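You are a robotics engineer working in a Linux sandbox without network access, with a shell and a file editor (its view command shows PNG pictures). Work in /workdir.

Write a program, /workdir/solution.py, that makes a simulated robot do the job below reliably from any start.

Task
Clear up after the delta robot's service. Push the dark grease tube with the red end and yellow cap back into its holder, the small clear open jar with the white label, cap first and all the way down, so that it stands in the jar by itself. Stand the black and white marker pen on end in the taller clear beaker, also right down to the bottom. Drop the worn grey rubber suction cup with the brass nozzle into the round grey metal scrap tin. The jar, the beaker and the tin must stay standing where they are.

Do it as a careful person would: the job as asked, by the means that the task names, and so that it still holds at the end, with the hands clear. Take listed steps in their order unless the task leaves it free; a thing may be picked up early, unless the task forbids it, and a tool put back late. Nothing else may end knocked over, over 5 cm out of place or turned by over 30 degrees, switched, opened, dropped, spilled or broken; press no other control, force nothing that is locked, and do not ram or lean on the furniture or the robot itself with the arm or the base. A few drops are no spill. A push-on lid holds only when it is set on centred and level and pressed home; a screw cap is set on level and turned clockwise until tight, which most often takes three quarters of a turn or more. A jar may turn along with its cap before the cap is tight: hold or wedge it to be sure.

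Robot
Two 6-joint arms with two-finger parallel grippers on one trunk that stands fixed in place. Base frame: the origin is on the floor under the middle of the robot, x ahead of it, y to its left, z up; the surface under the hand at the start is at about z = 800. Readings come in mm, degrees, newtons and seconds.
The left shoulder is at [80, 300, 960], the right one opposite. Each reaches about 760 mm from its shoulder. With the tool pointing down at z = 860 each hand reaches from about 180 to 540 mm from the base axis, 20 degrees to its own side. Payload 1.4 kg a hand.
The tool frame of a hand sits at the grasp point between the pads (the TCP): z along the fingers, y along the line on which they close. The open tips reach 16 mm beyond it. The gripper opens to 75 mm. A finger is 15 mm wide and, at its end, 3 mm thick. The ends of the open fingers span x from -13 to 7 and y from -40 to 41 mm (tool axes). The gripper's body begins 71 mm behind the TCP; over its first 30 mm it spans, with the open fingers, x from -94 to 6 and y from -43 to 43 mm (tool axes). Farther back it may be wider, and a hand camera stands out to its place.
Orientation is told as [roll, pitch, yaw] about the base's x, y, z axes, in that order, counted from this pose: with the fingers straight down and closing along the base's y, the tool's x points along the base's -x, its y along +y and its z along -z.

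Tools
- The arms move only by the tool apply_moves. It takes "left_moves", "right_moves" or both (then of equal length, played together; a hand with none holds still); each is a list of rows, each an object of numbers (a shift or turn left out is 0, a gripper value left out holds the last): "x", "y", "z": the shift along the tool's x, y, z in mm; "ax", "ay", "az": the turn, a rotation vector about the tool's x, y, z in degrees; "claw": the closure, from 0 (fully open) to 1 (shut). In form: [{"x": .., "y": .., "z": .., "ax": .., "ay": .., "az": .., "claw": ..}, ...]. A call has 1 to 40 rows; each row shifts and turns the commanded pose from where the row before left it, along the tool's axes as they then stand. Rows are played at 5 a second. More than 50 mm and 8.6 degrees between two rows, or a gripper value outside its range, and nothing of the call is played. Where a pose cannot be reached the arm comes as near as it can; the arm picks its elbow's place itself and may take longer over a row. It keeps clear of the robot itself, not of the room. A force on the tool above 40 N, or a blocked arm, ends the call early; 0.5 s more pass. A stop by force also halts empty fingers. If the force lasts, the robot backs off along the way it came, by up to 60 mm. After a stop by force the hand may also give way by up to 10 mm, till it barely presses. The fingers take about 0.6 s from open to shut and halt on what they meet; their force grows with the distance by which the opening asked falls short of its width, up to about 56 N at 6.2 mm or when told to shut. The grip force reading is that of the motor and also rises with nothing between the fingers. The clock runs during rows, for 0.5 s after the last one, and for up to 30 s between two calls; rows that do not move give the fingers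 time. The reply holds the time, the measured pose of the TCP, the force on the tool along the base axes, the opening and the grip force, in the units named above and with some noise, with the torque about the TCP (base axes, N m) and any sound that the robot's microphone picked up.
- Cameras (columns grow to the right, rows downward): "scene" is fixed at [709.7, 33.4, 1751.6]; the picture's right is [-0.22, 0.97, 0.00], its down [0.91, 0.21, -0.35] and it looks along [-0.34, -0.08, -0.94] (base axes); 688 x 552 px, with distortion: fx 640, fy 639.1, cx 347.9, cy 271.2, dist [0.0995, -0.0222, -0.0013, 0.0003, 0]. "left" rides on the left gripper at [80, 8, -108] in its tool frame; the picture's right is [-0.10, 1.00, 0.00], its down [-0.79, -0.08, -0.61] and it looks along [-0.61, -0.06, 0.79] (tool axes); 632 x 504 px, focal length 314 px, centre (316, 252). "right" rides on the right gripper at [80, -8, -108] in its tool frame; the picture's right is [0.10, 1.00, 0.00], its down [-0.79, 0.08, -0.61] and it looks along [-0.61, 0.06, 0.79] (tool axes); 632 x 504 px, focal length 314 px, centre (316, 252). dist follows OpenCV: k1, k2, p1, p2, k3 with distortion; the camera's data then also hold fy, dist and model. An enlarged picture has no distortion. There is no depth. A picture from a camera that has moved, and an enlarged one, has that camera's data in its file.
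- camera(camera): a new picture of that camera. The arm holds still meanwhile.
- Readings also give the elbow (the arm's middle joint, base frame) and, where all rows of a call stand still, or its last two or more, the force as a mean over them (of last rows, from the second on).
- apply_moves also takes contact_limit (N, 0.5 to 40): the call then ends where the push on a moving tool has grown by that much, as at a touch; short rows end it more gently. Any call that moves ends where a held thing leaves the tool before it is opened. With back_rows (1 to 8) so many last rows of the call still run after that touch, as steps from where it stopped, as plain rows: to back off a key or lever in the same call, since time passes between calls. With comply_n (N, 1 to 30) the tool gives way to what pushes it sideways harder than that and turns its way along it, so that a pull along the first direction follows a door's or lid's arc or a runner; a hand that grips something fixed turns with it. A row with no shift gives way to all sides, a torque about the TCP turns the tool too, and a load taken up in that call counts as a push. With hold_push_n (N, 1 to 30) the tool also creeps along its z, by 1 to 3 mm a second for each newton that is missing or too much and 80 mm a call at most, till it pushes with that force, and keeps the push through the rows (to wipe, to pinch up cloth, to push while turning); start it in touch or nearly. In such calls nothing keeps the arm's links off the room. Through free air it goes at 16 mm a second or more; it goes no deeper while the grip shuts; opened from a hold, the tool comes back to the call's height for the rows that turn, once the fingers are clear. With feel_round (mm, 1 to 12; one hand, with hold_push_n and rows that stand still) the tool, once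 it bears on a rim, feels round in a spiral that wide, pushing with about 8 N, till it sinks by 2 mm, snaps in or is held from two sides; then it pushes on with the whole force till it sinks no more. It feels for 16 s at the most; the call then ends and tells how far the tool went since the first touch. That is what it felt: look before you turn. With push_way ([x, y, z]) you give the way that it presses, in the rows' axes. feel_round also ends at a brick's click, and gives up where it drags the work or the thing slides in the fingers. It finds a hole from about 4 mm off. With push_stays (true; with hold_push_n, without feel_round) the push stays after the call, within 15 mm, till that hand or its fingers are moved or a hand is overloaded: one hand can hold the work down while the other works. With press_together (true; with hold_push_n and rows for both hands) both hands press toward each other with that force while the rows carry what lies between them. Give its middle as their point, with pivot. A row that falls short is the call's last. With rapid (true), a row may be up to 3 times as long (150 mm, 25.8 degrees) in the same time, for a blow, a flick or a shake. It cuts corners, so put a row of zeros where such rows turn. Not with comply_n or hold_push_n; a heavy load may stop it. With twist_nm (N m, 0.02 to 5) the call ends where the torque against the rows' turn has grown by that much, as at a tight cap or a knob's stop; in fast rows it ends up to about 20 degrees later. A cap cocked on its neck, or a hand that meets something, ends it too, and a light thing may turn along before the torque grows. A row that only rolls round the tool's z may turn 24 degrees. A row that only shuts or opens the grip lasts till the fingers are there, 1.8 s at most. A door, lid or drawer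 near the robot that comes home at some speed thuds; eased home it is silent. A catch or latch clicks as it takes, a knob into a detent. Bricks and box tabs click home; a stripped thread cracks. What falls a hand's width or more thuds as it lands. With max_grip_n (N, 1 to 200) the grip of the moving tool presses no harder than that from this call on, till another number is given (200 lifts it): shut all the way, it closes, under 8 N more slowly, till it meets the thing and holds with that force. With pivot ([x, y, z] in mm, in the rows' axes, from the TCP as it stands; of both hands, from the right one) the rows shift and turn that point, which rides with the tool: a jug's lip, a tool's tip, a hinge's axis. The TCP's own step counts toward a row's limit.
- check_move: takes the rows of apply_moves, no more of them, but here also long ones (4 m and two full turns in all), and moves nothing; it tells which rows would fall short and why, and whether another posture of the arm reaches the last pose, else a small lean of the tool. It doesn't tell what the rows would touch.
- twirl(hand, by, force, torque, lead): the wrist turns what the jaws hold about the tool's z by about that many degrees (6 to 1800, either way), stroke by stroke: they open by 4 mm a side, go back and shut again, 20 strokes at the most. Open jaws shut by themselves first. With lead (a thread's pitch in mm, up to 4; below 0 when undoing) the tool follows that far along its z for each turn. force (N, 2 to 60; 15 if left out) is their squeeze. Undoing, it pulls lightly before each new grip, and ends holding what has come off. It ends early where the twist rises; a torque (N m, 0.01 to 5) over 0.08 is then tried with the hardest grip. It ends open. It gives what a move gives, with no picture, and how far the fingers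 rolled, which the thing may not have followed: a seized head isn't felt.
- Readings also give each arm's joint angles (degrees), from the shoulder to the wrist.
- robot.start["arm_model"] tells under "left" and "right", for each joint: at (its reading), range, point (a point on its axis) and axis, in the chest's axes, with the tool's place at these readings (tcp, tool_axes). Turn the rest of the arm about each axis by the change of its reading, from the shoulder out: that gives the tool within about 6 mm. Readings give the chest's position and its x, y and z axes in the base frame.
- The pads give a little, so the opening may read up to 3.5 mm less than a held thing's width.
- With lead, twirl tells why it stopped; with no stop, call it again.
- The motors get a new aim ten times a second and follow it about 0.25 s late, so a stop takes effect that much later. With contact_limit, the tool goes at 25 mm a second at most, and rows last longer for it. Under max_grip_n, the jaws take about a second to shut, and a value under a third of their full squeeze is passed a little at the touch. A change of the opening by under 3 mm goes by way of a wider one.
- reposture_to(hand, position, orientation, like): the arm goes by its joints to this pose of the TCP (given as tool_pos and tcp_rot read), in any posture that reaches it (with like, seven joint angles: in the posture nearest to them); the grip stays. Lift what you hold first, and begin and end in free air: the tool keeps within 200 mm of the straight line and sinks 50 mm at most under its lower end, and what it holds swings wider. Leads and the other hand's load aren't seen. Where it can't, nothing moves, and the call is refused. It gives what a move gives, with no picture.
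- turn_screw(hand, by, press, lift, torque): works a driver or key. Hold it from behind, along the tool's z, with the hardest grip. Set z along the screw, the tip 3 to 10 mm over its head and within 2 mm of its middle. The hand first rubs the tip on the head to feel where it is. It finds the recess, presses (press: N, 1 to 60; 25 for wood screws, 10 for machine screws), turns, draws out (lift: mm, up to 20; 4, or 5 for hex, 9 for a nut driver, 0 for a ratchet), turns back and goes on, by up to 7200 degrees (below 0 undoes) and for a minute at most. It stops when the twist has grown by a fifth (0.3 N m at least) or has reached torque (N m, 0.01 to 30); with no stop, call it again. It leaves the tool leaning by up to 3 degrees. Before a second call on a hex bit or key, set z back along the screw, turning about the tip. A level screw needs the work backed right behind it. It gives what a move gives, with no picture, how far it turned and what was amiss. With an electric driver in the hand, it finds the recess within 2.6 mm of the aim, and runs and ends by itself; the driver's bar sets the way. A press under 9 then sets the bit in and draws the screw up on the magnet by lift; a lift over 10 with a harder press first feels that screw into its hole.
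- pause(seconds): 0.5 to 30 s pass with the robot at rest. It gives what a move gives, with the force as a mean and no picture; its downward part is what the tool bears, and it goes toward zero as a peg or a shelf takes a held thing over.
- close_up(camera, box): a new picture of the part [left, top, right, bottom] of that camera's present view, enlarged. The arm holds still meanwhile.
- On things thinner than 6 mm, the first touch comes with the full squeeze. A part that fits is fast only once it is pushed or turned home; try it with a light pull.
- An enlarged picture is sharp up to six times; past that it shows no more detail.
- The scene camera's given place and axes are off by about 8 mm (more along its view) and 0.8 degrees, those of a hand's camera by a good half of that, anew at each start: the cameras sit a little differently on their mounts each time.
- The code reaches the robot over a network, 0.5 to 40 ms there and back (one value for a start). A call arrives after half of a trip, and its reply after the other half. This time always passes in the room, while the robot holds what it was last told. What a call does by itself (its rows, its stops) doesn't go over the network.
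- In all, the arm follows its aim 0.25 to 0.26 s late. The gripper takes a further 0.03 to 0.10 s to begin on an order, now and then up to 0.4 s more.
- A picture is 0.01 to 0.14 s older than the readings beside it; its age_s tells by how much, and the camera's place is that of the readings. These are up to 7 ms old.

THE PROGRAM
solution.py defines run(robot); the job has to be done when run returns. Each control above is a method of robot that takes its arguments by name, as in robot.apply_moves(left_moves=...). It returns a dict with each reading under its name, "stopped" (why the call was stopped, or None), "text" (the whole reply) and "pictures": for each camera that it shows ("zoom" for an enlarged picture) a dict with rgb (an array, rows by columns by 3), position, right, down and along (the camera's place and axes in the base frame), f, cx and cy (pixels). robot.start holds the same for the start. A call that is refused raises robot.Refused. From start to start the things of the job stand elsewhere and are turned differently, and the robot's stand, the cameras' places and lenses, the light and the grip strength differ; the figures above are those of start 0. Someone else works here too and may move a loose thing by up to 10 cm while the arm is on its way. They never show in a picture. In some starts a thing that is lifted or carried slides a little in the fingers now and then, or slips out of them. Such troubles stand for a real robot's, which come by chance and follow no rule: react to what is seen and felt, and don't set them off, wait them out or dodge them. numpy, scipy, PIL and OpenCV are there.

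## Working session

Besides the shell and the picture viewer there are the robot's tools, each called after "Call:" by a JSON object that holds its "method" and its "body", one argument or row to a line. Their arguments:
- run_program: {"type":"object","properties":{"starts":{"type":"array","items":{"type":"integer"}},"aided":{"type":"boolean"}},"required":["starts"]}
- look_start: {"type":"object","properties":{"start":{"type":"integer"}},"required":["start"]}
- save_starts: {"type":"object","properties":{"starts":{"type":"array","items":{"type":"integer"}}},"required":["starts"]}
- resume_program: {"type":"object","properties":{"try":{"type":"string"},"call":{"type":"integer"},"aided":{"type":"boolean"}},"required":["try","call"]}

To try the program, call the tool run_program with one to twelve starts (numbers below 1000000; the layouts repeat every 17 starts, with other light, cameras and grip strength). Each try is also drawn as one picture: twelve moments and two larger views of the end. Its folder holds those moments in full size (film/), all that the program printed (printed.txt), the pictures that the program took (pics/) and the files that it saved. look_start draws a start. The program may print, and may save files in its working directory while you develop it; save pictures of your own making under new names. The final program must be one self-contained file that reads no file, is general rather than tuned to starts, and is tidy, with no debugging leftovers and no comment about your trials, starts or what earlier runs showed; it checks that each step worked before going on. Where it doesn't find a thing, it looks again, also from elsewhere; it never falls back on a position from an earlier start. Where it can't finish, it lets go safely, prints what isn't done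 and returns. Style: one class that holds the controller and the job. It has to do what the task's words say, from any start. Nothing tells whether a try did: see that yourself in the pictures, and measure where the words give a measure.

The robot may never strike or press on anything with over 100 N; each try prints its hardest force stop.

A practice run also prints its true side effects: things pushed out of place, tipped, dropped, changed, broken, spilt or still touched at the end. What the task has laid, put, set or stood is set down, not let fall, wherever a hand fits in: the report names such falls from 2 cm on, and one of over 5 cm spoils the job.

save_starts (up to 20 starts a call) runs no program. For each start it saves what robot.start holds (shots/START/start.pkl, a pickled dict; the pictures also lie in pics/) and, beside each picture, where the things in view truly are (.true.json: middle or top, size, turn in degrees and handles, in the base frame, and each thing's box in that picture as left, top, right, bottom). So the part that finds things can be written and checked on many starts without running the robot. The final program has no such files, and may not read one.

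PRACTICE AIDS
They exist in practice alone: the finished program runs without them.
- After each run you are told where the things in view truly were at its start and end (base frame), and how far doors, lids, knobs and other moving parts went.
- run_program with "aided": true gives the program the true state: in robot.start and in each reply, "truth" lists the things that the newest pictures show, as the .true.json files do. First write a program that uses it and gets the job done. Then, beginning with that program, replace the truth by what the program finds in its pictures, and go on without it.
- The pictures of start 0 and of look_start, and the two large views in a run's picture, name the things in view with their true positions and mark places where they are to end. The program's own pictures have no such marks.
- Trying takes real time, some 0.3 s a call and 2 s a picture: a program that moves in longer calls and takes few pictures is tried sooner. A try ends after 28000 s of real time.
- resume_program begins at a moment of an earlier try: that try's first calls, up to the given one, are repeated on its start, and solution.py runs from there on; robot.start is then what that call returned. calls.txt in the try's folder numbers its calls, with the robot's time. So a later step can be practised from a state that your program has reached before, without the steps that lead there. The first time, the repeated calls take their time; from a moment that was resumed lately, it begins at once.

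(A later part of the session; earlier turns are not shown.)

Call:
{"method": "run_program", "body": {
  "starts": [2040,2041,2042,2043,2044,2045,2046,2047,2048],
  "aided": false
}}

```text
start 2040: the program ran to its end; ended at 164 s after 145 calls; force stops 0; side effects: none; picture: runs/024_start2040/film.png
truly, at the start (base frame, mm): grease tube middle [420.0, 150.0, 875.0], turned -90.0 degrees; nut jar middle [480.0, 20.0, 834.0], turned -90.0 degrees; worn suction cup middle [551.0, -209.0, 823.0], turned 54.0 degrees; scrap tin middle [653.0, -75.0, 830.0], turned -160.0 degrees; marker pen middle [370.0, -120.0, 809.0], turned -90.0 degrees; water beaker middle [506.0, -97.0, 850.0], turned 136.0 degrees; down key middle [538.0, -342.0, 867.0], slid to -0.0 (shut 0.0, open 4.0); red reject tray middle [590.0, 300.0, 815.0], turned -93.0 degrees; up key middle [608.0, -342.0, 867.0], slid to -0.0 (shut 0.0, open 4.0); spray bottle middle [550.0, 460.0, 935.0], turned -10.0 degrees; spray bottle trigger middle [514.0, 466.0, 1025.0], turned to -0.0 degrees (shut 0.0, open 20.0); jog-right key middle [574.0, -478.0, 867.0], slid to -0.0 (shut 0.0, open 4.0); in key middle [616.0, -435.0, 867.0], slid to -0.0 (shut 0.0, open 4.0); sample tile middle [590.0, 135.0, 809.0], turned -89.0 degrees; blue tile tray middle [590.0, 135.0, 815.0], turned -88.0 degrees; home key middle [538.0, -530.0, 867.0], slid to -0.0 (shut 0.0, open 4.0)
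truly, at the end (base frame, mm): grease tube middle [484.0, 18.0, 879.0], turned -30.0 degrees; nut jar middle [480.0, 20.0, 834.0], turned -90.0 degrees; worn suction cup middle [666.0, -73.0, 834.0], turned 80.0 degrees; scrap tin middle [653.0, -75.0, 830.0], turned -160.0 degrees; marker pen middle [509.0, -95.0, 871.0], turned 16.0 degrees; water beaker middle [506.0, -97.0, 850.0], turned 136.0 degrees; spray bottle trigger middle [514.0, 466.0, 1025.0], turned to -0.0 degrees (shut 0.0, open 20.0); down key middle [538.0, -342.0, 867.0], slid to -0.0 (shut 0.0, open 4.0); out key middle [530.0, -435.0, 867.0], slid to -0.0 (shut 0.0, open 4.0); jog-left key middle [574.0, -392.0, 867.0], slid to -0.0 (shut 0.0, open 4.0); spray bottle middle [550.0, 460.0, 935.0], turned -10.0 degrees; up key middle [608.0, -342.0, 867.0], slid to -0.0 (shut 0.0, open 4.0); red reject tray middle [590.0, 300.0, 815.0], turned -93.0 degrees; jog-right key middle [574.0, -478.0, 867.0], slid to -0.0 (shut 0.0, open 4.0); home key middle [538.0, -530.0, 867.0], slid to -0.0 (shut 0.0, open 4.0); sample tile middle [590.0, 135.0, 809.0], turned -89.0 degrees
truly, parts that move: down key slides from 0 (shut) to 4 (open) mm: -0 at the start, -0 to -0 on the way, -0 at the end; up key slides from 0 (shut) to 4 (open) mm: -0 at the start, -0 to -0 on the way, -0 at the end; spray bottle trigger turns from 0 (shut) to 20 (open) degrees: -0 at the start, -0 to -0 on the way, -0 at the end; jog-right key slides from 0 (shut) to 4 (open) mm: -0 at the start, -0 to -0 on the way, -0 at the end; in key slides from 0 (shut) to 4 (open) mm: -0 at the start, -0 to -0 on the way, -0 at the end; home key slides from 0 (shut) to 4 (open) mm: -0 at the start, -0 to -0 on the way, -0 at the end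; turn key slides from 0 (shut) to 4 (open) mm: -0 at the start, -0 to -0 on the way, -0 at the end; cycle stop key slides from 0 (shut) to 4 (open) mm: -0 at the start, -0 to -0 on the way, -0 at the end

start 2041: the program ran to its end; ended at 184 s after 157 calls; force stops 0; side effects: none; picture: runs/024_start2041/film.png
truly, at the start (base frame, mm): grease tube middle [420.0, 200.0, 875.0], turned -90.0 degrees; nut jar middle [480.0, 70.0, 834.0], turned -90.0 degrees; worn suction cup middle [473.0, -233.0, 823.0], turned 51.0 degrees; scrap tin middle [719.0, -103.0, 830.0], turned -131.0 degrees; marker pen middle [370.0, -70.0, 809.0], turned -90.0 degrees; water beaker middle [569.0, -111.0, 850.0], turned -166.0 degrees; down key middle [538.0, -292.0, 867.0], slid to -0.0 (shut 0.0, open 4.0); out key middle [530.0, -385.0, 867.0], slid to -0.0 (shut 0.0, open 4.0); jog-left key middle [574.0, -342.0, 867.0], slid to -0.0 (shut 0.0, open 4.0); up key middle [608.0, -292.0, 867.0], slid to -0.0 (shut 0.0, open 4.0); red reject tray middle [590.0, 350.0, 815.0], turned -93.0 degrees; jog-right key middle [574.0, -428.0, 867.0], slid to -0.0 (shut 0.0, open 4.0); home key middle [538.0, -480.0, 867.0], slid to -0.0 (shut 0.0, open 4.0); in key middle [616.0, -385.0, 867.0], slid to -0.0 (shut 0.0, open 4.0); sample tile middle [590.0, 185.0, 809.0], turned -89.0 degrees; blue tile tray middle [590.0, 185.0, 815.0], turned -88.0 degrees
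truly, at the end (base frame, mm): grease tube middle [483.0, 68.0, 879.0], turned -30.0 degrees; nut jar middle [480.0, 70.0, 834.0], turned -90.0 degrees; worn suction cup middle [727.0, -97.0, 838.0], turned 137.0 degrees; scrap tin middle [719.0, -103.0, 830.0], turned -131.0 degrees; marker pen middle [571.0, -114.0, 871.0], turned 24.0 degrees; water beaker middle [569.0, -111.0, 850.0], turned -166.0 degrees; down key middle [538.0, -292.0, 867.0], slid to -0.0 (shut 0.0, open 4.0); out key middle [530.0, -385.0, 867.0], slid to -0.0 (shut 0.0, open 4.0); spray bottle trigger middle [514.0, 516.0, 1025.0], turned to -0.0 degrees (shut 0.0, open 20.0); jog-left key middle [574.0, -342.0, 867.0], slid to -0.0 (shut 0.0, open 4.0); home key middle [538.0, -480.0, 867.0], slid to -0.0 (shut 0.0, open 4.0); jog-right key middle [574.0, -428.0, 867.0], slid to -0.0 (shut 0.0, open 4.0); up key middle [608.0, -292.0, 867.0], slid to -0.0 (shut 0.0, open 4.0); spray bottle middle [550.0, 510.0, 935.0], turned -10.0 degrees; red reject tray middle [590.0, 350.0, 815.0], turned -93.0 degrees; in key middle [616.0, -385.0, 867.0], slid to -0.0 (shut 0.0, open 4.0)
truly, parts that move: down key slides from 0 (shut) to 4 (open) mm: -0 at the start, -0 to -0 on the way, -0 at the end; out key slides from 0 (shut) to 4 (open) mm: -0 at the start, -0 to -0 on the way, -0 at the end; jog-left key slides from 0 (shut) to 4 (open) mm: -0 at the start, -0 to -0 on the way, -0 at the end; up key slides from 0 (shut) to 4 (open) mm: -0 at the start, -0 to -0 on the way, -0 at the end; jog-right key slides from 0 (shut) to 4 (open) mm: -0 at the start, -0 to -0 on the way, -0 at the end; home key slides from 0 (shut) to 4 (open) mm: -0 at the start, -0 to -0 on the way, -0 at the end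; in key slides from 0 (shut) to 4 (open) mm: -0 at the start, -0 to -0 on the way, -0 at the end; turn key slides from 0 (shut) to 4 (open) mm: -0 at the start, -0 to -0 on the way, -0 at the end

start 2042: the program ran to its end; ended at 176 s after 150 calls; force stops 0; side effects: none; picture: runs/024_start2042/film.png
truly, at the start (base frame, mm): grease tube middle [420.0, 200.0, 875.0], turned -90.0 degrees; nut jar middle [480.0, 70.0, 834.0], turned -90.0 degrees; worn suction cup middle [562.0, -187.0, 823.0], turned 107.0 degrees; scrap tin middle [630.0, 42.0, 830.0], turned 1.0 degrees; marker pen middle [370.0, -70.0, 809.0], turned -90.0 degrees; water beaker middle [473.0, -95.0, 850.0], turned 72.0 degrees; down key middle [538.0, -292.0, 867.0], slid to -0.0 (shut 0.0, open 4.0); jog-left key middle [574.0, -342.0, 867.0], slid to -0.0 (shut 0.0, open 4.0); up key middle [608.0, -292.0, 867.0], slid to -0.0 (shut 0.0, open 4.0); red reject tray middle [590.0, 350.0, 815.0], turned -93.0 degrees; jog-right key middle [574.0, -428.0, 867.0], slid to -0.0 (shut 0.0, open 4.0); home key middle [538.0, -480.0, 867.0], slid to -0.0 (shut 0.0, open 4.0); in key middle [616.0, -385.0, 867.0], slid to -0.0 (shut 0.0, open 4.0); sample tile middle [590.0, 185.0, 809.0], turned -89.0 degrees; blue tile tray middle [590.0, 185.0, 815.0], turned -88.0 degrees; spray bottle middle [550.0, 510.0, 935.0], turned -10.0 degrees
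truly, at the end (base frame, mm): grease tube middle [482.0, 68.0, 879.0], turned -30.0 degrees; nut jar middle [480.0, 70.0, 834.0], turned -90.0 degrees; worn suction cup middle [642.0, 39.0, 838.0], turned 129.0 degrees; scrap tin middle [630.0, 42.0, 830.0], turned 1.0 degrees; marker pen middle [478.0, -92.0, 871.0], turned 26.0 degrees; water beaker middle [473.0, -95.0, 850.0], turned 72.0 degrees; down key middle [538.0, -292.0, 867.0], slid to -0.0 (shut 0.0, open 4.0); out key middle [530.0, -385.0, 867.0], slid to -0.0 (shut 0.0, open 4.0); spray bottle trigger middle [514.0, 516.0, 1025.0], turned to -0.0 degrees (shut 0.0, open 20.0); jog-left key middle [574.0, -342.0, 867.0], slid to -0.0 (shut 0.0, open 4.0); home key middle [538.0, -480.0, 867.0], slid to -0.0 (shut 0.0, open 4.0); jog-right key middle [574.0, -428.0, 867.0], slid to -0.0 (shut 0.0, open 4.0); up key middle [608.0, -292.0, 867.0], slid to -0.0 (shut 0.0, open 4.0); spray bottle middle [550.0, 510.0, 935.0], turned -10.0 degrees; red reject tray middle [590.0, 350.0, 815.0], turned -93.0 degrees; in key middle [616.0, -385.0, 867.0], slid to -0.0 (shut 0.0, open 4.0)
truly, parts that move: down key slides from 0 (shut) to 4 (open) mm: -0 at the start, -0 to -0 on the way, -0 at the end; jog-left key slides from 0 (shut) to 4 (open) mm: -0 at the start, -0 to -0 on the way, -0 at the end; up key slides from 0 (shut) to 4 (open) mm: -0 at the start, -0 to -0 on the way, -0 at the end; jog-right key slides from 0 (shut) to 4 (open) mm: -0 at the start, -0 to -0 on the way, -0 at the end; home key slides from 0 (shut) to 4 (open) mm: -0 at the start, -0 to -0 on the way, -0 at the end; in key slides from 0 (shut) to 4 (open) mm: -0 at the start, -0 to -0 on the way, -0 at the end; turn key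 slides from 0 (shut) to 4 (open) mm: -0 at the start, -0 to -0 on the way, -0 at the end; start key slides from 0 (shut) to 4 (open) mm: -0 at the start, -0 to -0 on the way, -0 at the end

start 2043: the program ran to its end; ended at 178 s after 151 calls; force stops 0; side effects: none; picture: runs/024_start2043/film.png
truly, at the start (base frame, mm): grease tube middle [420.0, 200.0, 875.0], turned -90.0 degrees; nut jar middle [480.0, 70.0, 834.0], turned -90.0 degrees; worn suction cup middle [579.0, -135.0, 823.0], turned -68.0 degrees; scrap tin middle [683.0, -10.0, 830.0], turned -148.0 degrees; marker pen middle [370.0, -70.0, 809.0], turned -90.0 degrees; water beaker middle [476.0, -103.0, 850.0], turned 61.0 degrees; down key middle [538.0, -292.0, 867.0], slid to -0.0 (shut 0.0, open 4.0); out key middle [530.0, -385.0, 867.0], slid to -0.0 (shut 0.0, open 4.0); jog-left key middle [574.0, -342.0, 867.0], slid to -0.0 (shut 0.0, open 4.0); up key middle [608.0, -292.0, 867.0], slid to -0.0 (shut 0.0, open 4.0); red reject tray middle [590.0, 350.0, 815.0], turned -93.0 degrees; jog-right key middle [574.0, -428.0, 867.0], slid to -0.0 (shut 0.0, open 4.0); home key middle [538.0, -480.0, 867.0], slid to -0.0 (shut 0.0, open 4.0); sample tile middle [590.0, 185.0, 809.0], turned -89.0 degrees; in key middle [616.0, -385.0, 867.0], slid to -0.0 (shut 0.0, open 4.0); blue tile tray middle [590.0, 185.0, 815.0], turned -88.0 degrees
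truly, at the end (base frame, mm): grease tube middle [482.0, 68.0, 879.0], turned -30.0 degrees; nut jar middle [480.0, 70.0, 834.0], turned -90.0 degrees; worn suction cup middle [701.0, -7.0, 838.0], turned -126.0 degrees; scrap tin middle [683.0, -10.0, 830.0], turned -148.0 degrees; marker pen middle [476.0, -104.0, 871.0], turned 24.0 degrees; water beaker middle [476.0, -103.0, 850.0], turned 61.0 degrees; down key middle [538.0, -292.0, 867.0], slid to -0.0 (shut 0.0, open 4.0); out key middle [530.0, -385.0, 867.0], slid to -0.0 (shut 0.0, open 4.0); spray bottle trigger middle [514.0, 516.0, 1025.0], turned to -0.0 degrees (shut 0.0, open 20.0); jog-left key middle [574.0, -342.0, 867.0], slid to -0.0 (shut 0.0, open 4.0); home key middle [538.0, -480.0, 867.0], slid to -0.0 (shut 0.0, open 4.0); jog-right key middle [574.0, -428.0, 867.0], slid to -0.0 (shut 0.0, open 4.0); up key middle [608.0, -292.0, 867.0], slid to -0.0 (shut 0.0, open 4.0); spray bottle middle [550.0, 510.0, 935.0], turned -10.0 degrees; red reject tray middle [590.0, 350.0, 815.0], turned -93.0 degrees; sample tile middle [590.0, 185.0, 809.0], turned -89.0 degrees
truly, parts that move: down key slides from 0 (shut) to 4 (open) mm: -0 at the start, -0 to -0 on the way, -0 at the end; out key slides from 0 (shut) to 4 (open) mm: -0 at the start, -0 to -0 on the way, -0 at the end; jog-left key slides from 0 (shut) to 4 (open) mm: -0 at the start, -0 to -0 on the way, -0 at the end; up key slides from 0 (shut) to 4 (open) mm: -0 at the start, -0 to -0 on the way, -0 at the end; jog-right key slides from 0 (shut) to 4 (open) mm: -0 at the start, -0 to -0 on the way, -0 at the end; home key slides from 0 (shut) to 4 (open) mm: -0 at the start, -0 to -0 on the way, -0 at the end; in key slides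 from 0 (shut) to 4 (open) mm: -0 at the start, -0 to -0 on the way, -0 at the end; turn key slides from 0 (shut) to 4 (open) mm: -0 at the start, -0 to -0 on the way, -0 at the end

start 2044: the program ran to its end; ended at 194 s after 156 calls; force stops 0; side effects: none; picture: runs/024_start2044/film.png
truly, at the start (base frame, mm): grease tube middle [420.0, 200.0, 875.0], turned -90.0 degrees; nut jar middle [480.0, 70.0, 834.0], turned -90.0 degrees; worn suction cup middle [526.0, -177.0, 823.0], turned 81.0 degrees; scrap tin middle [641.0, -113.0, 830.0], turned -102.0 degrees; marker pen middle [370.0, -70.0, 809.0], turned -90.0 degrees; water beaker middle [473.0, -85.0, 850.0], turned -157.0 degrees; down key middle [538.0, -292.0, 867.0], slid to -0.0 (shut 0.0, open 4.0); out key middle [530.0, -385.0, 867.0], slid to -0.0 (shut 0.0, open 4.0); jog-left key middle [574.0, -342.0, 867.0], slid to -0.0 (shut 0.0, open 4.0); up key middle [608.0, -292.0, 867.0], slid to -0.0 (shut 0.0, open 4.0); red reject tray middle [590.0, 350.0, 815.0], turned -93.0 degrees; jog-right key middle [574.0, -428.0, 867.0], slid to -0.0 (shut 0.0, open 4.0); home key middle [538.0, -480.0, 867.0], slid to -0.0 (shut 0.0, open 4.0); in key middle [616.0, -385.0, 867.0], slid to -0.0 (shut 0.0, open 4.0); sample tile middle [590.0, 185.0, 809.0], turned -89.0 degrees; blue tile tray middle [590.0, 185.0, 815.0], turned -88.0 degrees
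truly, at the end (base frame, mm): grease tube middle [482.0, 68.0, 879.0], turned -30.0 degrees; nut jar middle [480.0, 70.0, 834.0], turned -90.0 degrees; worn suction cup middle [652.0, -108.0, 838.0], turned 72.0 degrees; scrap tin middle [641.0, -113.0, 830.0], turned -102.0 degrees; marker pen middle [476.0, -82.0, 871.0], turned 26.0 degrees; water beaker middle [473.0, -85.0, 850.0], turned -157.0 degrees; down key middle [538.0, -292.0, 867.0], slid to -0.0 (shut 0.0, open 4.0); out key middle [530.0, -385.0, 867.0], slid to -0.0 (shut 0.0, open 4.0); spray bottle trigger middle [514.0, 516.0, 1025.0], turned to -0.0 degrees (shut 0.0, open 20.0); jog-left key middle [574.0, -342.0, 867.0], slid to -0.0 (shut 0.0, open 4.0); home key middle [538.0, -480.0, 867.0], slid to -0.0 (shut 0.0, open 4.0); up key middle [608.0, -292.0, 867.0], slid to -0.0 (shut 0.0, open 4.0); jog-right key middle [574.0, -428.0, 867.0], slid to -0.0 (shut 0.0, open 4.0); spray bottle middle [550.0, 510.0, 935.0], turned -10.0 degrees; red reject tray middle [590.0, 350.0, 815.0], turned -93.0 degrees; in key middle [616.0, -385.0, 867.0], slid to -0.0 (shut 0.0, open 4.0)
truly, parts that move: down key slides from 0 (shut) to 4 (open) mm: -0 at the start, -0 to -0 on the way, -0 at the end; out key slides from 0 (shut) to 4 (open) mm: -0 at the start, -0 to -0 on the way, -0 at the end; jog-left key slides from 0 (shut) to 4 (open) mm: -0 at the start, -0 to -0 on the way, -0 at the end; up key slides from 0 (shut) to 4 (open) mm: -0 at the start, -0 to -0 on the way, -0 at the end; jog-right key slides from 0 (shut) to 4 (open) mm: -0 at the start, -0 to -0 on the way, -0 at the end; home key slides from 0 (shut) to 4 (open) mm: -0 at the start, -0 to -0 on the way, -0 at the end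; in key slides from 0 (shut) to 4 (open) mm: -0 at the start, -0 to -0 on the way, -0 at the end; turn key slides from 0 (shut) to 4 (open) mm: -0 at the start, -0 to -0 on the way, -0 at the end

start 2045: the program ran to its end; ended at 217 s after 175 calls; force stops 0; side effects: none; picture: runs/024_start2045/film.png
truly, at the start (base frame, mm): grease tube middle [420.0, 200.0, 875.0], turned -90.0 degrees; nut jar middle [480.0, 70.0, 834.0], turned -90.0 degrees; worn suction cup middle [568.0, -163.0, 823.0], turned -99.0 degrees; scrap tin middle [728.0, -80.0, 830.0], turned 142.0 degrees; marker pen middle [370.0, -70.0, 809.0], turned -90.0 degrees; water beaker middle [595.0, -22.0, 850.0], turned -52.0 degrees; down key middle [538.0, -292.0, 867.0], slid to -0.0 (shut 0.0, open 4.0); out key middle [530.0, -385.0, 867.0], slid to -0.0 (shut 0.0, open 4.0); jog-left key middle [574.0, -342.0, 867.0], slid to -0.0 (shut 0.0, open 4.0); red reject tray middle [590.0, 350.0, 815.0], turned -93.0 degrees; up key middle [608.0, -292.0, 867.0], slid to -0.0 (shut 0.0, open 4.0); jog-right key middle [574.0, -428.0, 867.0], slid to -0.0 (shut 0.0, open 4.0); home key middle [538.0, -480.0, 867.0], slid to -0.0 (shut 0.0, open 4.0); in key middle [616.0, -385.0, 867.0], slid to -0.0 (shut 0.0, open 4.0); sample tile middle [590.0, 185.0, 809.0], turned -89.0 degrees; blue tile tray middle [590.0, 185.0, 815.0], turned -88.0 degrees
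truly, at the end (base frame, mm): grease tube middle [485.0, 68.0, 879.0], turned -30.0 degrees; nut jar middle [480.0, 70.0, 834.0], turned -90.0 degrees; worn suction cup middle [741.0, -80.0, 838.0], turned -92.0 degrees; scrap tin middle [729.0, -80.0, 830.0], turned 142.0 degrees; marker pen middle [598.0, -20.0, 871.0], turned 25.0 degrees; water beaker middle [595.0, -22.0, 850.0], turned -52.0 degrees; down key middle [538.0, -292.0, 867.0], slid to -0.0 (shut 0.0, open 4.0); out key middle [530.0, -385.0, 867.0], slid to -0.0 (shut 0.0, open 4.0); spray bottle trigger middle [514.0, 516.0, 1025.0], turned to -0.0 degrees (shut 0.0, open 20.0); jog-left key middle [574.0, -342.0, 867.0], slid to -0.0 (shut 0.0, open 4.0); home key middle [538.0, -480.0, 867.0], slid to -0.0 (shut 0.0, open 4.0); jog-right key middle [574.0, -428.0, 867.0], slid to -0.0 (shut 0.0, open 4.0); up key middle [608.0, -292.0, 867.0], slid to -0.0 (shut 0.0, open 4.0); spray bottle middle [550.0, 510.0, 935.0], turned -10.0 degrees; red reject tray middle [590.0, 350.0, 815.0], turned -93.0 degrees; in key middle [616.0, -385.0, 867.0], slid to -0.0 (shut 0.0, open 4.0)
truly, parts that move: down key slides from 0 (shut) to 4 (open) mm: -0 at the start, -0 to -0 on the way, -0 at the end; out key slides from 0 (shut) to 4 (open) mm: -0 at the start, -0 to -0 on the way, -0 at the end; jog-left key slides from 0 (shut) to 4 (open) mm: -0 at the start, -0 to -0 on the way, -0 at the end; up key slides from 0 (shut) to 4 (open) mm: -0 at the start, -0 to -0 on the way, -0 at the end; jog-right key slides from 0 (shut) to 4 (open) mm: -0 at the start, -0 to -0 on the way, -0 at the end; home key slides from 0 (shut) to 4 (open) mm: -0 at the start, -0 to -0 on the way, -0 at the end; in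 key slides from 0 (shut) to 4 (open) mm: -0 at the start, -0 to -0 on the way, -0 at the end; turn key slides from 0 (shut) to 4 (open) mm: -0 at the start, -0 to -0 on the way, -0 at the end

start 2046: the program ran to its end; ended at 201 s after 164 calls; force stops 0; side effects: none; picture: runs/024_start2046/film.png
truly, at the start (base frame, mm): grease tube middle [420.0, 200.0, 875.0], turned -90.0 degrees; nut jar middle [480.0, 70.0, 834.0], turned -90.0 degrees; worn suction cup middle [597.0, -211.0, 823.0], turned -100.0 degrees; scrap tin middle [685.0, -67.0, 830.0], turned 9.0 degrees; marker pen middle [370.0, -70.0, 809.0], turned -90.0 degrees; water beaker middle [511.0, -40.0, 850.0], turned 8.0 degrees; down key middle [538.0, -292.0, 867.0], slid to -0.0 (shut 0.0, open 4.0); out key middle [530.0, -385.0, 867.0], slid to -0.0 (shut 0.0, open 4.0); jog-left key middle [574.0, -342.0, 867.0], slid to -0.0 (shut 0.0, open 4.0); up key middle [608.0, -292.0, 867.0], slid to -0.0 (shut 0.0, open 4.0); red reject tray middle [590.0, 350.0, 815.0], turned -93.0 degrees; jog-right key middle [574.0, -428.0, 867.0], slid to -0.0 (shut 0.0, open 4.0); home key middle [538.0, -480.0, 867.0], slid to -0.0 (shut 0.0, open 4.0); in key middle [616.0, -385.0, 867.0], slid to -0.0 (shut 0.0, open 4.0); sample tile middle [590.0, 185.0, 809.0], turned -89.0 degrees; blue tile tray middle [590.0, 185.0, 815.0], turned -88.0 degrees
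truly, at the end (base frame, mm): grease tube middle [483.0, 67.0, 879.0], turned -30.0 degrees; nut jar middle [480.0, 70.0, 834.0], turned -90.0 degrees; worn suction cup middle [688.0, -73.0, 837.0], turned 91.0 degrees; scrap tin middle [686.0, -67.0, 830.0], turned 9.0 degrees; marker pen middle [512.0, -35.0, 871.0], turned 26.0 degrees; water beaker middle [511.0, -40.0, 850.0], turned 8.0 degrees; down key middle [538.0, -292.0, 867.0], slid to -0.0 (shut 0.0, open 4.0); out key middle [530.0, -385.0, 867.0], slid to -0.0 (shut 0.0, open 4.0); spray bottle trigger middle [514.0, 516.0, 1025.0], turned to -0.0 degrees (shut 0.0, open 20.0); jog-left key middle [574.0, -342.0, 867.0], slid to -0.0 (shut 0.0, open 4.0); home key middle [538.0, -480.0, 867.0], slid to -0.0 (shut 0.0, open 4.0); up key middle [608.0, -292.0, 867.0], slid to -0.0 (shut 0.0, open 4.0); jog-right key middle [574.0, -428.0, 867.0], slid to -0.0 (shut 0.0, open 4.0); spray bottle middle [550.0, 510.0, 935.0], turned -10.0 degrees; in key middle [616.0, -385.0, 867.0], slid to -0.0 (shut 0.0, open 4.0); red reject tray middle [590.0, 350.0, 815.0], turned -93.0 degrees
truly, parts that move: down key slides from 0 (shut) to 4 (open) mm: -0 at the start, -0 to -0 on the way, -0 at the end; out key slides from 0 (shut) to 4 (open) mm: -0 at the start, -0 to -0 on the way, -0 at the end; jog-left key slides from 0 (shut) to 4 (open) mm: -0 at the start, -0 to -0 on the way, -0 at the end; up key slides from 0 (shut) to 4 (open) mm: -0 at the start, -0 to -0 on the way, -0 at the end; jog-right key slides from 0 (shut) to 4 (open) mm: -0 at the start, -0 to -0 on the way, -0 at the end; home key slides from 0 (shut) to 4 (open) mm: -0 at the start, -0 to -0 on the way, -0 at the end; in key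 slides from 0 (shut) to 4 (open) mm: -0 at the start, -0 to -0 on the way, -0 at the end; turn key slides from 0 (shut) to 4 (open) mm: -0 at the start, -0 to -0 on the way, -0 at the end

start 2047: the program ran to its end; ended at 171 s after 137 calls; force stops 0; side effects: none; picture: runs/024_start2047/film.png
truly, at the start (base frame, mm): grease tube middle [420.0, 250.0, 875.0], turned -90.0 degrees; nut jar middle [480.0, 120.0, 834.0], turned -90.0 degrees; worn suction cup middle [519.0, -153.0, 823.0], turned 87.0 degrees; scrap tin middle [592.0, 58.0, 830.0], turned 105.0 degrees; marker pen middle [370.0, -20.0, 809.0], turned -90.0 degrees; water beaker middle [609.0, -103.0, 850.0], turned 22.0 degrees; out key middle [530.0, -335.0, 867.0], slid to -0.0 (shut 0.0, open 4.0); down key middle [538.0, -242.0, 867.0], slid to -0.0 (shut 0.0, open 4.0); jog-left key middle [574.0, -292.0, 867.0], slid to -0.0 (shut 0.0, open 4.0); up key middle [608.0, -242.0, 867.0], slid to -0.0 (shut 0.0, open 4.0); in key middle [616.0, -335.0, 867.0], slid to -0.0 (shut 0.0, open 4.0); cycle stop key middle [538.0, -485.0, 867.0], slid to -0.0 (shut 0.0, open 4.0); start key middle [602.0, -485.0, 867.0], slid to -0.0 (shut 0.0, open 4.0); sample tile middle [590.0, 235.0, 809.0], turned -89.0 degrees; blue tile tray middle [590.0, 235.0, 815.0], turned -88.0 degrees; red reject tray middle [590.0, 400.0, 815.0], turned -93.0 degrees
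truly, at the end (base frame, mm): grease tube middle [483.0, 124.0, 879.0], turned -139.0 degrees; nut jar middle [480.0, 120.0, 834.0], turned -90.0 degrees; worn suction cup middle [601.0, 67.0, 838.0], turned 172.0 degrees; scrap tin middle [592.0, 58.0, 830.0], turned 105.0 degrees; marker pen middle [612.0, -103.0, 871.0], turned 25.0 degrees; water beaker middle [609.0, -103.0, 850.0], turned 22.0 degrees; out key middle [530.0, -335.0, 867.0], slid to -0.0 (shut 0.0, open 4.0); down key middle [538.0, -242.0, 867.0], slid to -0.0 (shut 0.0, open 4.0); jog-left key middle [574.0, -292.0, 867.0], slid to -0.0 (shut 0.0, open 4.0); jog-right key middle [574.0, -378.0, 867.0], slid to -0.0 (shut 0.0, open 4.0); up key middle [608.0, -242.0, 867.0], slid to -0.0 (shut 0.0, open 4.0); spray bottle trigger middle [514.0, 566.0, 1025.0], turned to -0.0 degrees (shut 0.0, open 20.0); in key middle [616.0, -335.0, 867.0], slid to -0.0 (shut 0.0, open 4.0); sample tile middle [590.0, 235.0, 809.0], turned -89.0 degrees; blue tile tray middle [590.0, 235.0, 815.0], turned -88.0 degrees; turn key middle [602.0, -430.0, 867.0], slid to -0.0 (shut 0.0, open 4.0)
truly, parts that move: out key slides from 0 (shut) to 4 (open) mm: -0 at the start, -0 to -0 on the way, -0 at the end; down key slides from 0 (shut) to 4 (open) mm: -0 at the start, -0 to -0 on the way, -0 at the end; jog-left key slides from 0 (shut) to 4 (open) mm: -0 at the start, -0 to -0 on the way, -0 at the end; up key slides from 0 (shut) to 4 (open) mm: -0 at the start, -0 to -0 on the way, -0 at the end; in key slides from 0 (shut) to 4 (open) mm: -0 at the start, -0 to -0 on the way, -0 at the end; cycle stop key slides from 0 (shut) to 4 (open) mm: -0 at the start, -0 to -0 on the way, -0 at the end; start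 key slides from 0 (shut) to 4 (open) mm: -0 at the start, -0 to -0 on the way, -0 at the end; speed dial turns from 0 (shut) to 90 (open) degrees: 90 at the start, 90 to 90 on the way, 90 at the end

start 2048: the program ran to its end; ended at 193 s after 161 calls; force stops 0; side effects: marker is still touched; picture: runs/024_start2048/film.png
truly, at the start (base frame, mm): grease tube middle [420.0, 250.0, 875.0], turned -90.0 degrees; nut jar middle [480.0, 120.0, 834.0], turned -90.0 degrees; worn suction cup middle [478.0, -81.0, 823.0], turned 115.0 degrees; scrap tin middle [579.0, 2.0, 830.0], turned -174.0 degrees; marker pen middle [370.0, -20.0, 809.0], turned -90.0 degrees; water beaker middle [577.0, -124.0, 850.0], turned -123.0 degrees; out key middle [530.0, -335.0, 867.0], slid to -0.0 (shut 0.0, open 4.0); down key middle [538.0, -242.0, 867.0], slid to -0.0 (shut 0.0, open 4.0); jog-left key middle [574.0, -292.0, 867.0], slid to -0.0 (shut 0.0, open 4.0); home key middle [538.0, -430.0, 867.0], slid to -0.0 (shut 0.0, open 4.0); jog-right key middle [574.0, -378.0, 867.0], slid to -0.0 (shut 0.0, open 4.0); up key middle [608.0, -242.0, 867.0], slid to -0.0 (shut 0.0, open 4.0); cycle stop key middle [538.0, -485.0, 867.0], slid to -0.0 (shut 0.0, open 4.0); turn key middle [602.0, -430.0, 867.0], slid to -0.0 (shut 0.0, open 4.0); start key middle [602.0, -485.0, 867.0], slid to -0.0 (shut 0.0, open 4.0); reset key middle [538.0, -540.0, 867.0], slid to -0.0 (shut 0.0, open 4.0)
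truly, at the end (base frame, mm): grease tube middle [477.0, 82.0, 879.0], turned -142.0 degrees; nut jar middle [477.0, 82.0, 834.0], turned -87.0 degrees; worn suction cup middle [597.0, 0.0, 834.0], turned 170.0 degrees; scrap tin middle [580.0, 2.0, 830.0], turned -173.0 degrees; marker pen middle [635.0, -100.0, 1032.0], turned 21.0 degrees; water beaker middle [577.0, -124.0, 850.0], turned -123.0 degrees; down key middle [538.0, -242.0, 867.0], slid to -0.0 (shut 0.0, open 4.0); up key middle [608.0, -242.0, 867.0], slid to -0.0 (shut 0.0, open 4.0); jog-left key middle [574.0, -292.0, 867.0], slid to -0.0 (shut 0.0, open 4.0); tile chip middle [575.0, -21.0, 808.0], turned -170.0 degrees; tile chip middle [563.0, 3.0, 809.0], turned -176.0 degrees; out key middle [530.0, -335.0, 867.0], slid to -0.0 (shut 0.0, open 4.0); in key middle [616.0, -335.0, 867.0], slid to -0.0 (shut 0.0, open 4.0); tile chip middle [578.0, 26.0, 809.0], turned -172.0 degrees; jog-right key middle [574.0, -378.0, 867.0], slid to -0.0 (shut 0.0, open 4.0); home key middle [538.0, -430.0, 867.0], slid to -0.0 (shut 0.0, open 4.0)
truly, parts that move: out key slides from 0 (shut) to 4 (open) mm: -0 at the start, -0 to -0 on the way, -0 at the end; down key slides from 0 (shut) to 4 (open) mm: -0 at the start, -0 to -0 on the way, -0 at the end; jog-left key slides from 0 (shut) to 4 (open) mm: -0 at the start, -0 to -0 on the way, -0 at the end; home key slides from 0 (shut) to 4 (open) mm: -0 at the start, -0 to -0 on the way, -0 at the end; jog-right key slides from 0 (shut) to 4 (open) mm: -0 at the start, -0 to -0 on the way, -0 at the end; up key slides from 0 (shut) to 4 (open) mm: -0 at the start, -0 to -0 on the way, -0 at the end; cycle stop key slides from 0 (shut) to 4 (open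) mm: -0 at the start, -0 to -0 on the way, -0 at the end; turn key slides from 0 (shut) to 4 (open) mm: -0 at the start, -0 to -0 on the way, -0 at the end
Not done: the pen is not in the beaker: there is no free spot for the pen.
```

View /workdir/runs/024_start2048/film.png

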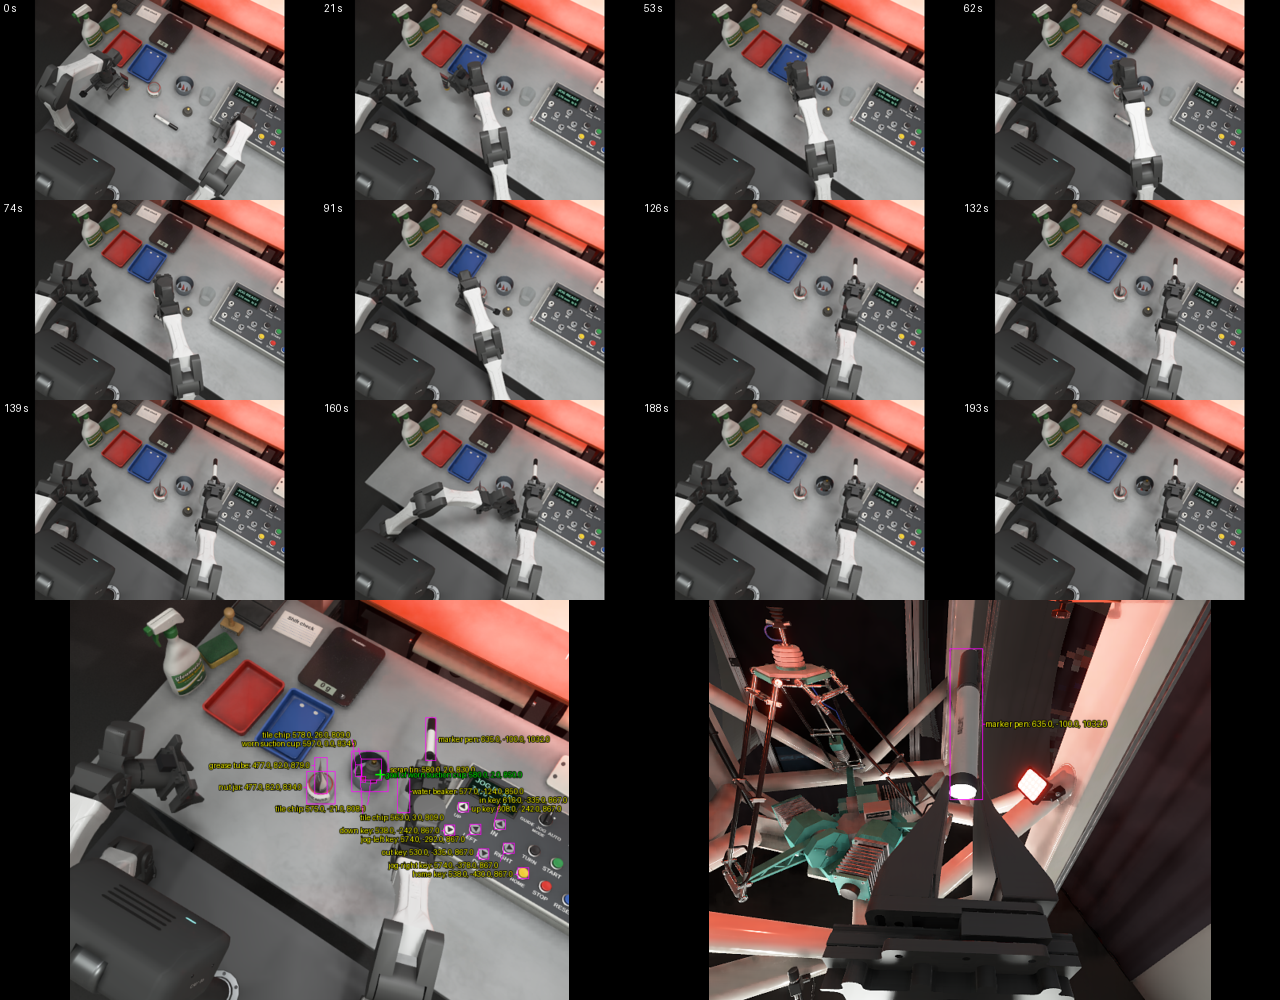

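```bash
cd /workdir && cp solution.py final_v4.py && cp -r src src_v4 && cut -c1-200 runs/024_start2048/calls.txt | sed -n 1,170p; ls runs/024_start2048 runs/024_start2048/pics | tr '\n' ' '; cat devtail.py; cat sh.sh; cat mont.py; cat rp.py
```

```text
1 1.3 s apply_moves
2 4.6 s apply_moves
3 6.3 s apply_moves
4 9.7 s apply_moves
5 9.7 s camera
6 10.0 s close_up
7 10.4 s close_up
8 10.9 s close_up
9 12.2 s close_up
10 13.5 s close_up
11 14.0 s close_up
12 14.1 s camera
13 14.6 s camera
14 15.2 s camera
15 21.0 s apply_moves
16 21.0 s camera
17 21.3 s camera
18 23.2 s apply_moves
19 24.1 s apply_moves
20 25.0 s apply_moves
21 25.9 s apply_moves
22 26.0 s camera
23 27.7 s apply_moves
24 28.6 s apply_moves
25 28.6 s camera
26 31.7 s apply_moves
27 33.6 s apply_moves
28 35.1 s apply_moves
29 35.1 s camera
30 38.8 s apply_moves
31 38.8 s camera
32 38.8 s camera
33 38.8 s camera
34 52.9 s camera
35 53.3 s camera
36 55.4 s apply_moves
37 56.5 s apply_moves
38 57.5 s apply_moves
39 58.4 s apply_moves
40 59.3 s apply_moves
41 59.3 s camera
42 59.5 s camera
43 59.8 s camera
44 62.0 s apply_moves
45 62.0 s camera
46 62.3 s camera
47 64.1 s apply_moves
48 64.1 s camera
49 64.3 s camera
50 64.6 s camera
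51 66.1 s apply_moves
52 67.5 s apply_moves
53 68.4 s apply_moves
54 69.3 s apply_moves
55 70.2 s apply_moves
56 70.2 s camera
57 70.4 s camera
58 70.7 s camera
59 72.8 s apply_moves
60 73.7 s apply_moves
61 73.8 s camera
62 74.1 s camera
63 74.3 s camera
64 76.5 s apply_moves
65 77.8 s apply_moves
66 79.3 s apply_moves
67 81.4 s apply_moves
68 85.4 s apply_moves
69 85.4 s camera
70 85.8 s close_up
71 86.4 s camera
72 91.4 s apply_moves
73 91.4 s camera
74 91.8 s camera
75 93.8 s apply_moves
76 94.8 s apply_moves
77 95.7 s apply_moves
78 96.6 s apply_moves
79 96.6 s camera
80 98.4 s apply_moves
81 99.3 s apply_moves
82 100.2 s apply_moves
83 101.2 s apply_moves
84 101.2 s camera
85 103.8 s apply_moves
86 105.7 s apply_moves
87 107.2 s apply_moves
88 107.2 s camera
89 114.9 s apply_moves
90 114.9 s camera
91 115.1 s camera
92 115.1 s camera
93 126.4 s camera
94 126.8 s camera
95 128.2 s apply_moves
96 128.2 s camera
97 128.5 s camera
98 129.9 s apply_moves
99 129.9 s camera
100 130.2 s camera
101 131.6 s apply_moves
102 131.6 s camera
103 132.0 s camera
104 133.5 s apply_moves
105 133.5 s camera
106 133.8 s camera
107 135.2 s apply_moves
108 135.2 s camera
109 135.5 s camera
110 136.9 s apply_moves
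111 136.9 s camera
112 137.3 s camera
113 138.8 s apply_moves
114 138.8 s camera
115 139.1 s camera
116 140.4 s apply_moves
117 140.4 s camera
118 141.9 s apply_moves
119 141.9 s camera
120 148.1 s apply_moves
121 148.1 s camera
122 149.9 s apply_moves
123 149.9 s camera
124 152.0 s apply_moves
125 152.9 s apply_moves
126 153.8 s apply_moves
127 154.7 s apply_moves
128 154.7 s camera
129 156.6 s apply_moves
130 157.5 s apply_moves
131 157.5 s camera
132 159.8 s apply_moves
133 161.8 s apply_moves
134 163.5 s apply_moves
135 163.5 s camera
136 170.5 s apply_moves
137 170.5 s camera
138 171.0 s camera
139 171.2 s camera
140 172.7 s apply_moves
141 174.2 s apply_moves
142 174.2 s camera
143 174.7 s camera
144 174.8 s camera
145 177.0 s apply_moves
146 177.0 s camera
147 177.4 s camera
148 177.5 s camera
149 179.0 s apply_moves
150 180.5 s apply_moves
151 182.6 s apply_moves
152 188.5 s apply_moves
153 189.6 s apply_moves
154 189.6 s camera
155 189.8 s close_up
156 191.0 s apply_moves
157 191.0 s camera
158 191.3 s close_up
159 193.0 s apply_moves
160 193.0 s camera
161 193.2 s close_up
runs/024_start2048: calls.txt film film.png pics printed.txt solution.py  runs/024_start2048/pics: 000_left.json 000_left.png 000_right.json 000_right.png 000_scene.json 000_scene.png 006_scene.json 006_scene.png 007_zoom.json 007_zoom.png 008_zoom.json 008_zoom.png 009_zoom.json 009_zoom.png 010_zoom.json 010_zoom.png 011_zoom.json 011_zoom.png 012_zoom.json 012_zoom.png 013_left.json 013_left.png 014_right.json 014_right.png 015_scene.json 015_scene.png 018_right.json 018_right.png 019_right.json 019_right.png 024_right.json 024_right.png 028_right.json 028_right.png 033_right.json 033_right.png 036_right.json 036_right.png 037_left.json 037_left.png 038_scene.json 038_scene.png 039_left.json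 039_left.png 041_scene.json 041_scene.png 048_right.json 048_right.png 049_left.json 049_left.png 050_scene.json 050_scene.png 052_scene.json 052_scene.png 053_right.json 053_right.png 055_right.json 055_right.png 056_left.json 056_left.png 057_scene.json 057_scene.png 064_right.json 064_right.png 065_left.json 065_left.png 066_scene.json 066_scene.png 069_right.json 069_right.png 070_left.json 070_left.png 071_scene.json 071_scene.png 078_scene.json 078_scene.png 079_zoom.json 079_zoom.png 080_scene.json 080_scene.png 083_right.json 083_right.png 084_right.json 084_right.png 090_right.json 090_right.png 095_right.json 095_right.png 100_right.json 100_right.png 103_right.json 103_right.png 104_left.json 104_left.png 105_scene.json 105_scene.png 106_left.json 106_left.png 108_scene.json 108_scene.png 110_scene.json 110_scene.png 111_right.json 111_right.png 113_scene.json 113_scene.png 114_right.json 114_right.png 116_scene.json 116_scene.png 117_right.json 117_right.png 119_scene.json 119_scene.png 120_right.json 120_right.png 122_scene.json 122_scene.png 123_right.json 123_right.png 125_scene.json 125_scene.png 126_right.json 126_right.png 128_scene.json 128_scene.png 129_right.json 129_right.png 131_scene.json 131_scene.png 133_scene.json 133_scene.png 135_left.json 135_left.png 138_left.json 138_left.png 143_left.json 143_left.png 146_left.json 146_left.png 151_left.json 151_left.png 154_left.json 154_left.png 155_right.json 155_right.png 156_scene.json 156_scene.png 159_left.json 159_left.png 160_right.json 160_right.png 161_scene.json 161_scene.png 163_left.json 163_left.png 164_right.json 164_right.png 165_scene.json 165_scene.png 172_scene.json 172_scene.png 173_zoom.json 173_zoom.png 175_scene.json 175_scene.png 176_zoom.json 176_zoom.png 178_scene.json 178_scene.png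 179_zoom.json 179_zoom.png 

# ---- development harness ----
import pickle as _pickle, time as _time, traceback as _tb, builtins as _b
np.set_printoptions(precision=1, suppress=True, linewidth=200)
_NAMES = {'grease tube': 'tube', 'nut jar': 'jar', 'marker pen': 'pen', 'water beaker': 'beaker', 'worn suction cup': 'cup', 'scrap tin': 'tin'}
_lines = []
def note(*a): _lines.append(' '.join(str(x) for x in a))
def print(*a):
    note('PRINT', *a); _b.print(len(_spy.log) - 1, *a)


_last = [None]; _match = match
def match(*a):
    _last[0] = _match(*a); return _last[0]


class Spy:
    def __init__(s, robot):
        s.r = robot; s.Refused = robot.Refused; s.log = [('start', None, robot.start)]; s.truth = {}
        s.start = robot.start; s.take(robot.start)
    def take(s, o):
        for t in o.get('truth', []):
            if t['name'] in _NAMES: s.truth[_NAMES[t['name']]] = t
    def __getattr__(s, name):
        def call(**k):
            o = getattr(s.r, name)(**k); s.take(o)
            c = dict(o); c.pop('text', None)
            if o.get('pictures'):
                c['pictures'] = {a: {**p, 'rgb': None} for a, p in o['pictures'].items()}
            s.log.append((name, k, c)); n = len(s.log) - 1
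            if name == 'apply_moves':
                h = 'left' if 'left_moves' in k else 'right'
                extra = [l for l in o['text'].split('\n') if 'reach' in l or not l.startswith(('left', 'right', 'chest', 'time'))]
                note(f'#{n} move', h, len(k[h + '_moves']), 'rows t', o['time'], 'pos', np.array(o[h + '_tool_pos']), 'F', np.array(o[h + '_force']), 'gap', o[h + '_finger_gap'], o[h + '_finger_force'], o['stopped'] or '', extra or '')
            else: note(f'#{n}', name, k)
            return o
        return call


class Dev(Job):
    def err(s, name):
        t = _spy.truth.get(name)
        if t is None or name not in s.things: return ''
        p = s.pose(name)
        return f"err {apply(p, middle(name)) - t['centre']} tilt {np.degrees(np.arccos(np.clip(p[2, 2], -1, 1))):.0f}/{t['tilt']}"
    def fit(s, view, name, leeway=None):
        f = super().fit(view, name, leeway)
        if f.seen > 0.2: s.fits = getattr(s, 'fits', []) + [f"{name}{'+' if leeway else ''} {f.score:.2f}/{f.seen:.2f}"]
        return f
    def bring(s, name):
        try: super().bring(name)
        except s.troubles as e: print('TROUBLE', str(e)[:110]); raise
    def is_done(s, name):
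        try: return super().is_done(name)
        except s.troubles as e: print('TROUBLE2', str(e)[:110]); raise
    def check_load(s, hand, name):
        v = super().check_load(hand, name); h = s.load(hand)[1]; note('     HELD', name, apply(h, UP * inv(h)[2, 3]), round(inv(h)[2, 3])); return v
    def put_down(s, hand, name):
        print('PUTDOWN', name); super().put_down(hand, name)
    def flush(s):
        r = ' '.join(getattr(s, 'fits', [])); s.fits = []; return r
    def absorb(s, view, name, found, gate=30):
        r = super().absorb(view, name, found, gate)
        if not r: note('     gated', name)
        return r
    def learn(s, view, skip=()):
        super().learn(view, skip); note('     learn', view.camera, s.flush())
    def check(s, view, name):
        r = super().check(view, name); note('     check', view.camera, r, s.flush()[-60:], s.err(name)); return r
    def trace_slide(s, name, views):
        h = s.load(s.holding(name))[1]; super().trace_slide(name, views); s.flush()
        print('SLIDE', name, untwist(s.load(s.holding(name))[1] @ inv(h)), s.err(name))
    def confirm(s, camera, name, pose, dev, least):
        r = super().confirm(camera, name, pose, dev, least); note('     confirm', name, r, f'{_last[0].score:.2f}/{_last[0].seen:.2f}', apply(pose, middle(name)), s.err(name)); return r
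    def candidates(s, view, name, poses, dev, **k):
        r = super().candidates(view, name, poses, dev, **k); note('     cands', name, [(round(float(a), 2), *[int(v) for v in apply(p, middle(name))]) for a, p in r[:4]]); return r
    def is_inside(s, name):
        r = super().is_inside(name); note('INSIDE', name, r, s.err(name)); return r
    def pick(s, name, g):
        note('GRASP', name, {k: (round(float(v), 1) if k != 'hand' else v) for k, v in vars(g).items() if k != 'held'}, np.array(s.settings(g.hand, name, g.held)[:1]), s.err(name)); super().pick(name, g)
    def follow(s, hand, path, pace, *a, **k):
        try: super().follow(hand, path, pace, *a, **k)
        finally: note('     reached', hand, 'off', untwist(inv(path[-1]) @ s.tool(hand)), 'lead', untwist(inv(s.reading[hand]) @ s.aim[hand]))
    def release(s, hand, name):
        note('RELEASE', name, s.err(name), 'truth', _spy.truth.get(name, {}).get('centre'), 'holder', s.err(HOLDERS[name])); super().release(hand, name)


def run(robot):
    global _spy
    _spy = Spy(robot); t = _time.process_time()
    try:
        Dev(_spy).run()
    except Exception:
        note(_tb.format_exc()); _b.print(_tb.format_exc()[-900:])
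    _b.print('calls', len(_spy.log), 'cpu', round(_time.process_time() - t))
    open('notes.txt', 'w').write('\n'.join(_lines))
    _spy.log[0] = ('start', None, {**robot.start, 'pictures': {a: {**p, 'rgb': None} for a, p in robot.start['pictures'].items()}})
    _pickle.dump(_spy.log, open('log.pkl', 'wb'))
#!/bin/bash
# sh.sh run from to : notes between call numbers
awk -v a=$2 -v b=$3 '/^#/{n=substr($1,2)+0} n>=a&&n<=b' runs/$1/notes.txt | cut -c1-${4:-170}
import sys
from PIL import Image, ImageDraw
def mont(out,files,cols=3,scale=1.0):
    ims=[Image.open(f).convert('RGB') if isinstance(f,str) else Image.fromarray(f) for f in files]
    w=int(max(i.width for i in ims)*scale);h=int(max(i.height for i in ims)*scale)
    W=Image.new('RGB',(w*cols,h*((len(ims)+cols-1)//cols)))
    for k,i in enumerate(ims):
        i=i.resize((int(i.width*scale),int(i.height*scale)),Image.LANCZOS)
        if isinstance(files[k],str): ImageDraw.Draw(i).text((3,3),files[k].split('/')[-1],fill=(255,255,0))
        W.paste(i,((k%cols)*w,(k//cols)*h))
    W.save(out)
if __name__=='__main__': mont(sys.argv[1],sys.argv[4:],int(sys.argv[2]),float(sys.argv[3]))
"""replay a run with its own program up to a call; gives the job's state"""
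import pickle,glob,os,sys,numpy as np
from PIL import Image
def load(run):
    L=pickle.load(open(f'runs/{run}/log.pkl','rb'))
    files=sorted(f for f in glob.glob(f'runs/{run}/pics/*.png') if not os.path.basename(f).startswith('000'))
    k=0
    for i,(n,a,o) in enumerate(L):
        for c,p in (o.get('pictures') or {}).items():
            if i==0: p['file']=f'runs/{run}/pics/000_{c}.png'
            else:
                p['file']=files[k]; k+=1
                assert p['file'].endswith(c+'.png'),(i,c,p['file'])
    return L
def fill(o):
    o=dict(o)
    if o.get('pictures'): o['pictures']={c:{**p,'rgb':np.array(Image.open(p['file']).convert('RGB'))} for c,p in o['pictures'].items()}
    return o
class Halt(BaseException): pass
class Rob:
    class Refused(Exception): pass
    def __init__(s,L,stops,cb): s.L=L; s.i=0; s.stops=stops; s.start=fill(L[0][2]); s.cb=cb
    def __getattr__(s,name):
        def call(**k):
            if s.i in s.stops: s.cb(s.i)
            if s.i>=max(s.stops): raise Halt
            s.i+=1; assert s.L[s.i][0]==name,(s.i,name,s.L[s.i][0])
            return fill(s.L[s.i][2])
        return call
def states(run,*stops):
    """the job's state just before the call after each stop"""
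    import copy
    todo=[n for n in stops if not os.path.exists(f'tmp/st_{run}_{n}.pkl')]
    if todo:
        L=load(run); ns={}
        exec(open(f'runs/{run}/solution.py').read().split('# ---- development harness')[0],ns)
        def cb(i): pickle.dump({k:v for k,v in vars(job).items() if k!='robot'},open(f'tmp/st_{run}_{i}.pkl','wb'))
        ns['print']=lambda *a:None
        job=ns['Job'](Rob(L,todo,cb))
        try: job.run(); cb(len(L)-1)
        except Halt: pass
    return [pickle.load(open(f'tmp/st_{run}_{n}.pkl','rb')) for n in stops]
def job_at(Job,run,n):
    j=Job.__new__(Job); vars(j).update(states(run,n)[0]); return j
def surveys(run):
    import re
    t=open(f'runs/{run}/notes.txt').read()
    return [int(m) for m in re.findall(r"#(\d+) camera \{'camera': 'scene'\}\n\s+check scene \w+ jar",t)]
```

```bash
cd /workdir && P=runs/024_start2048/pics && python3 mont.py tmp/m.png 3 0.75 $P/095_right.png $P/100_right.png $P/103_right.png $P/104_left.png $P/105_scene.png $P/111_right.png; cat $P/103_right.json
```

```text
{"position": [473.2, -166.1, 978.7], "right": [-0.3123, 0.9456, -0.091], "down": [-0.5937, -0.1196, 0.7957], "along": [0.7416, 0.3025, 0.5988], "f": 314.3, "cx": 316.0, "cy": 252.0, "age_s": 0.036}
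```

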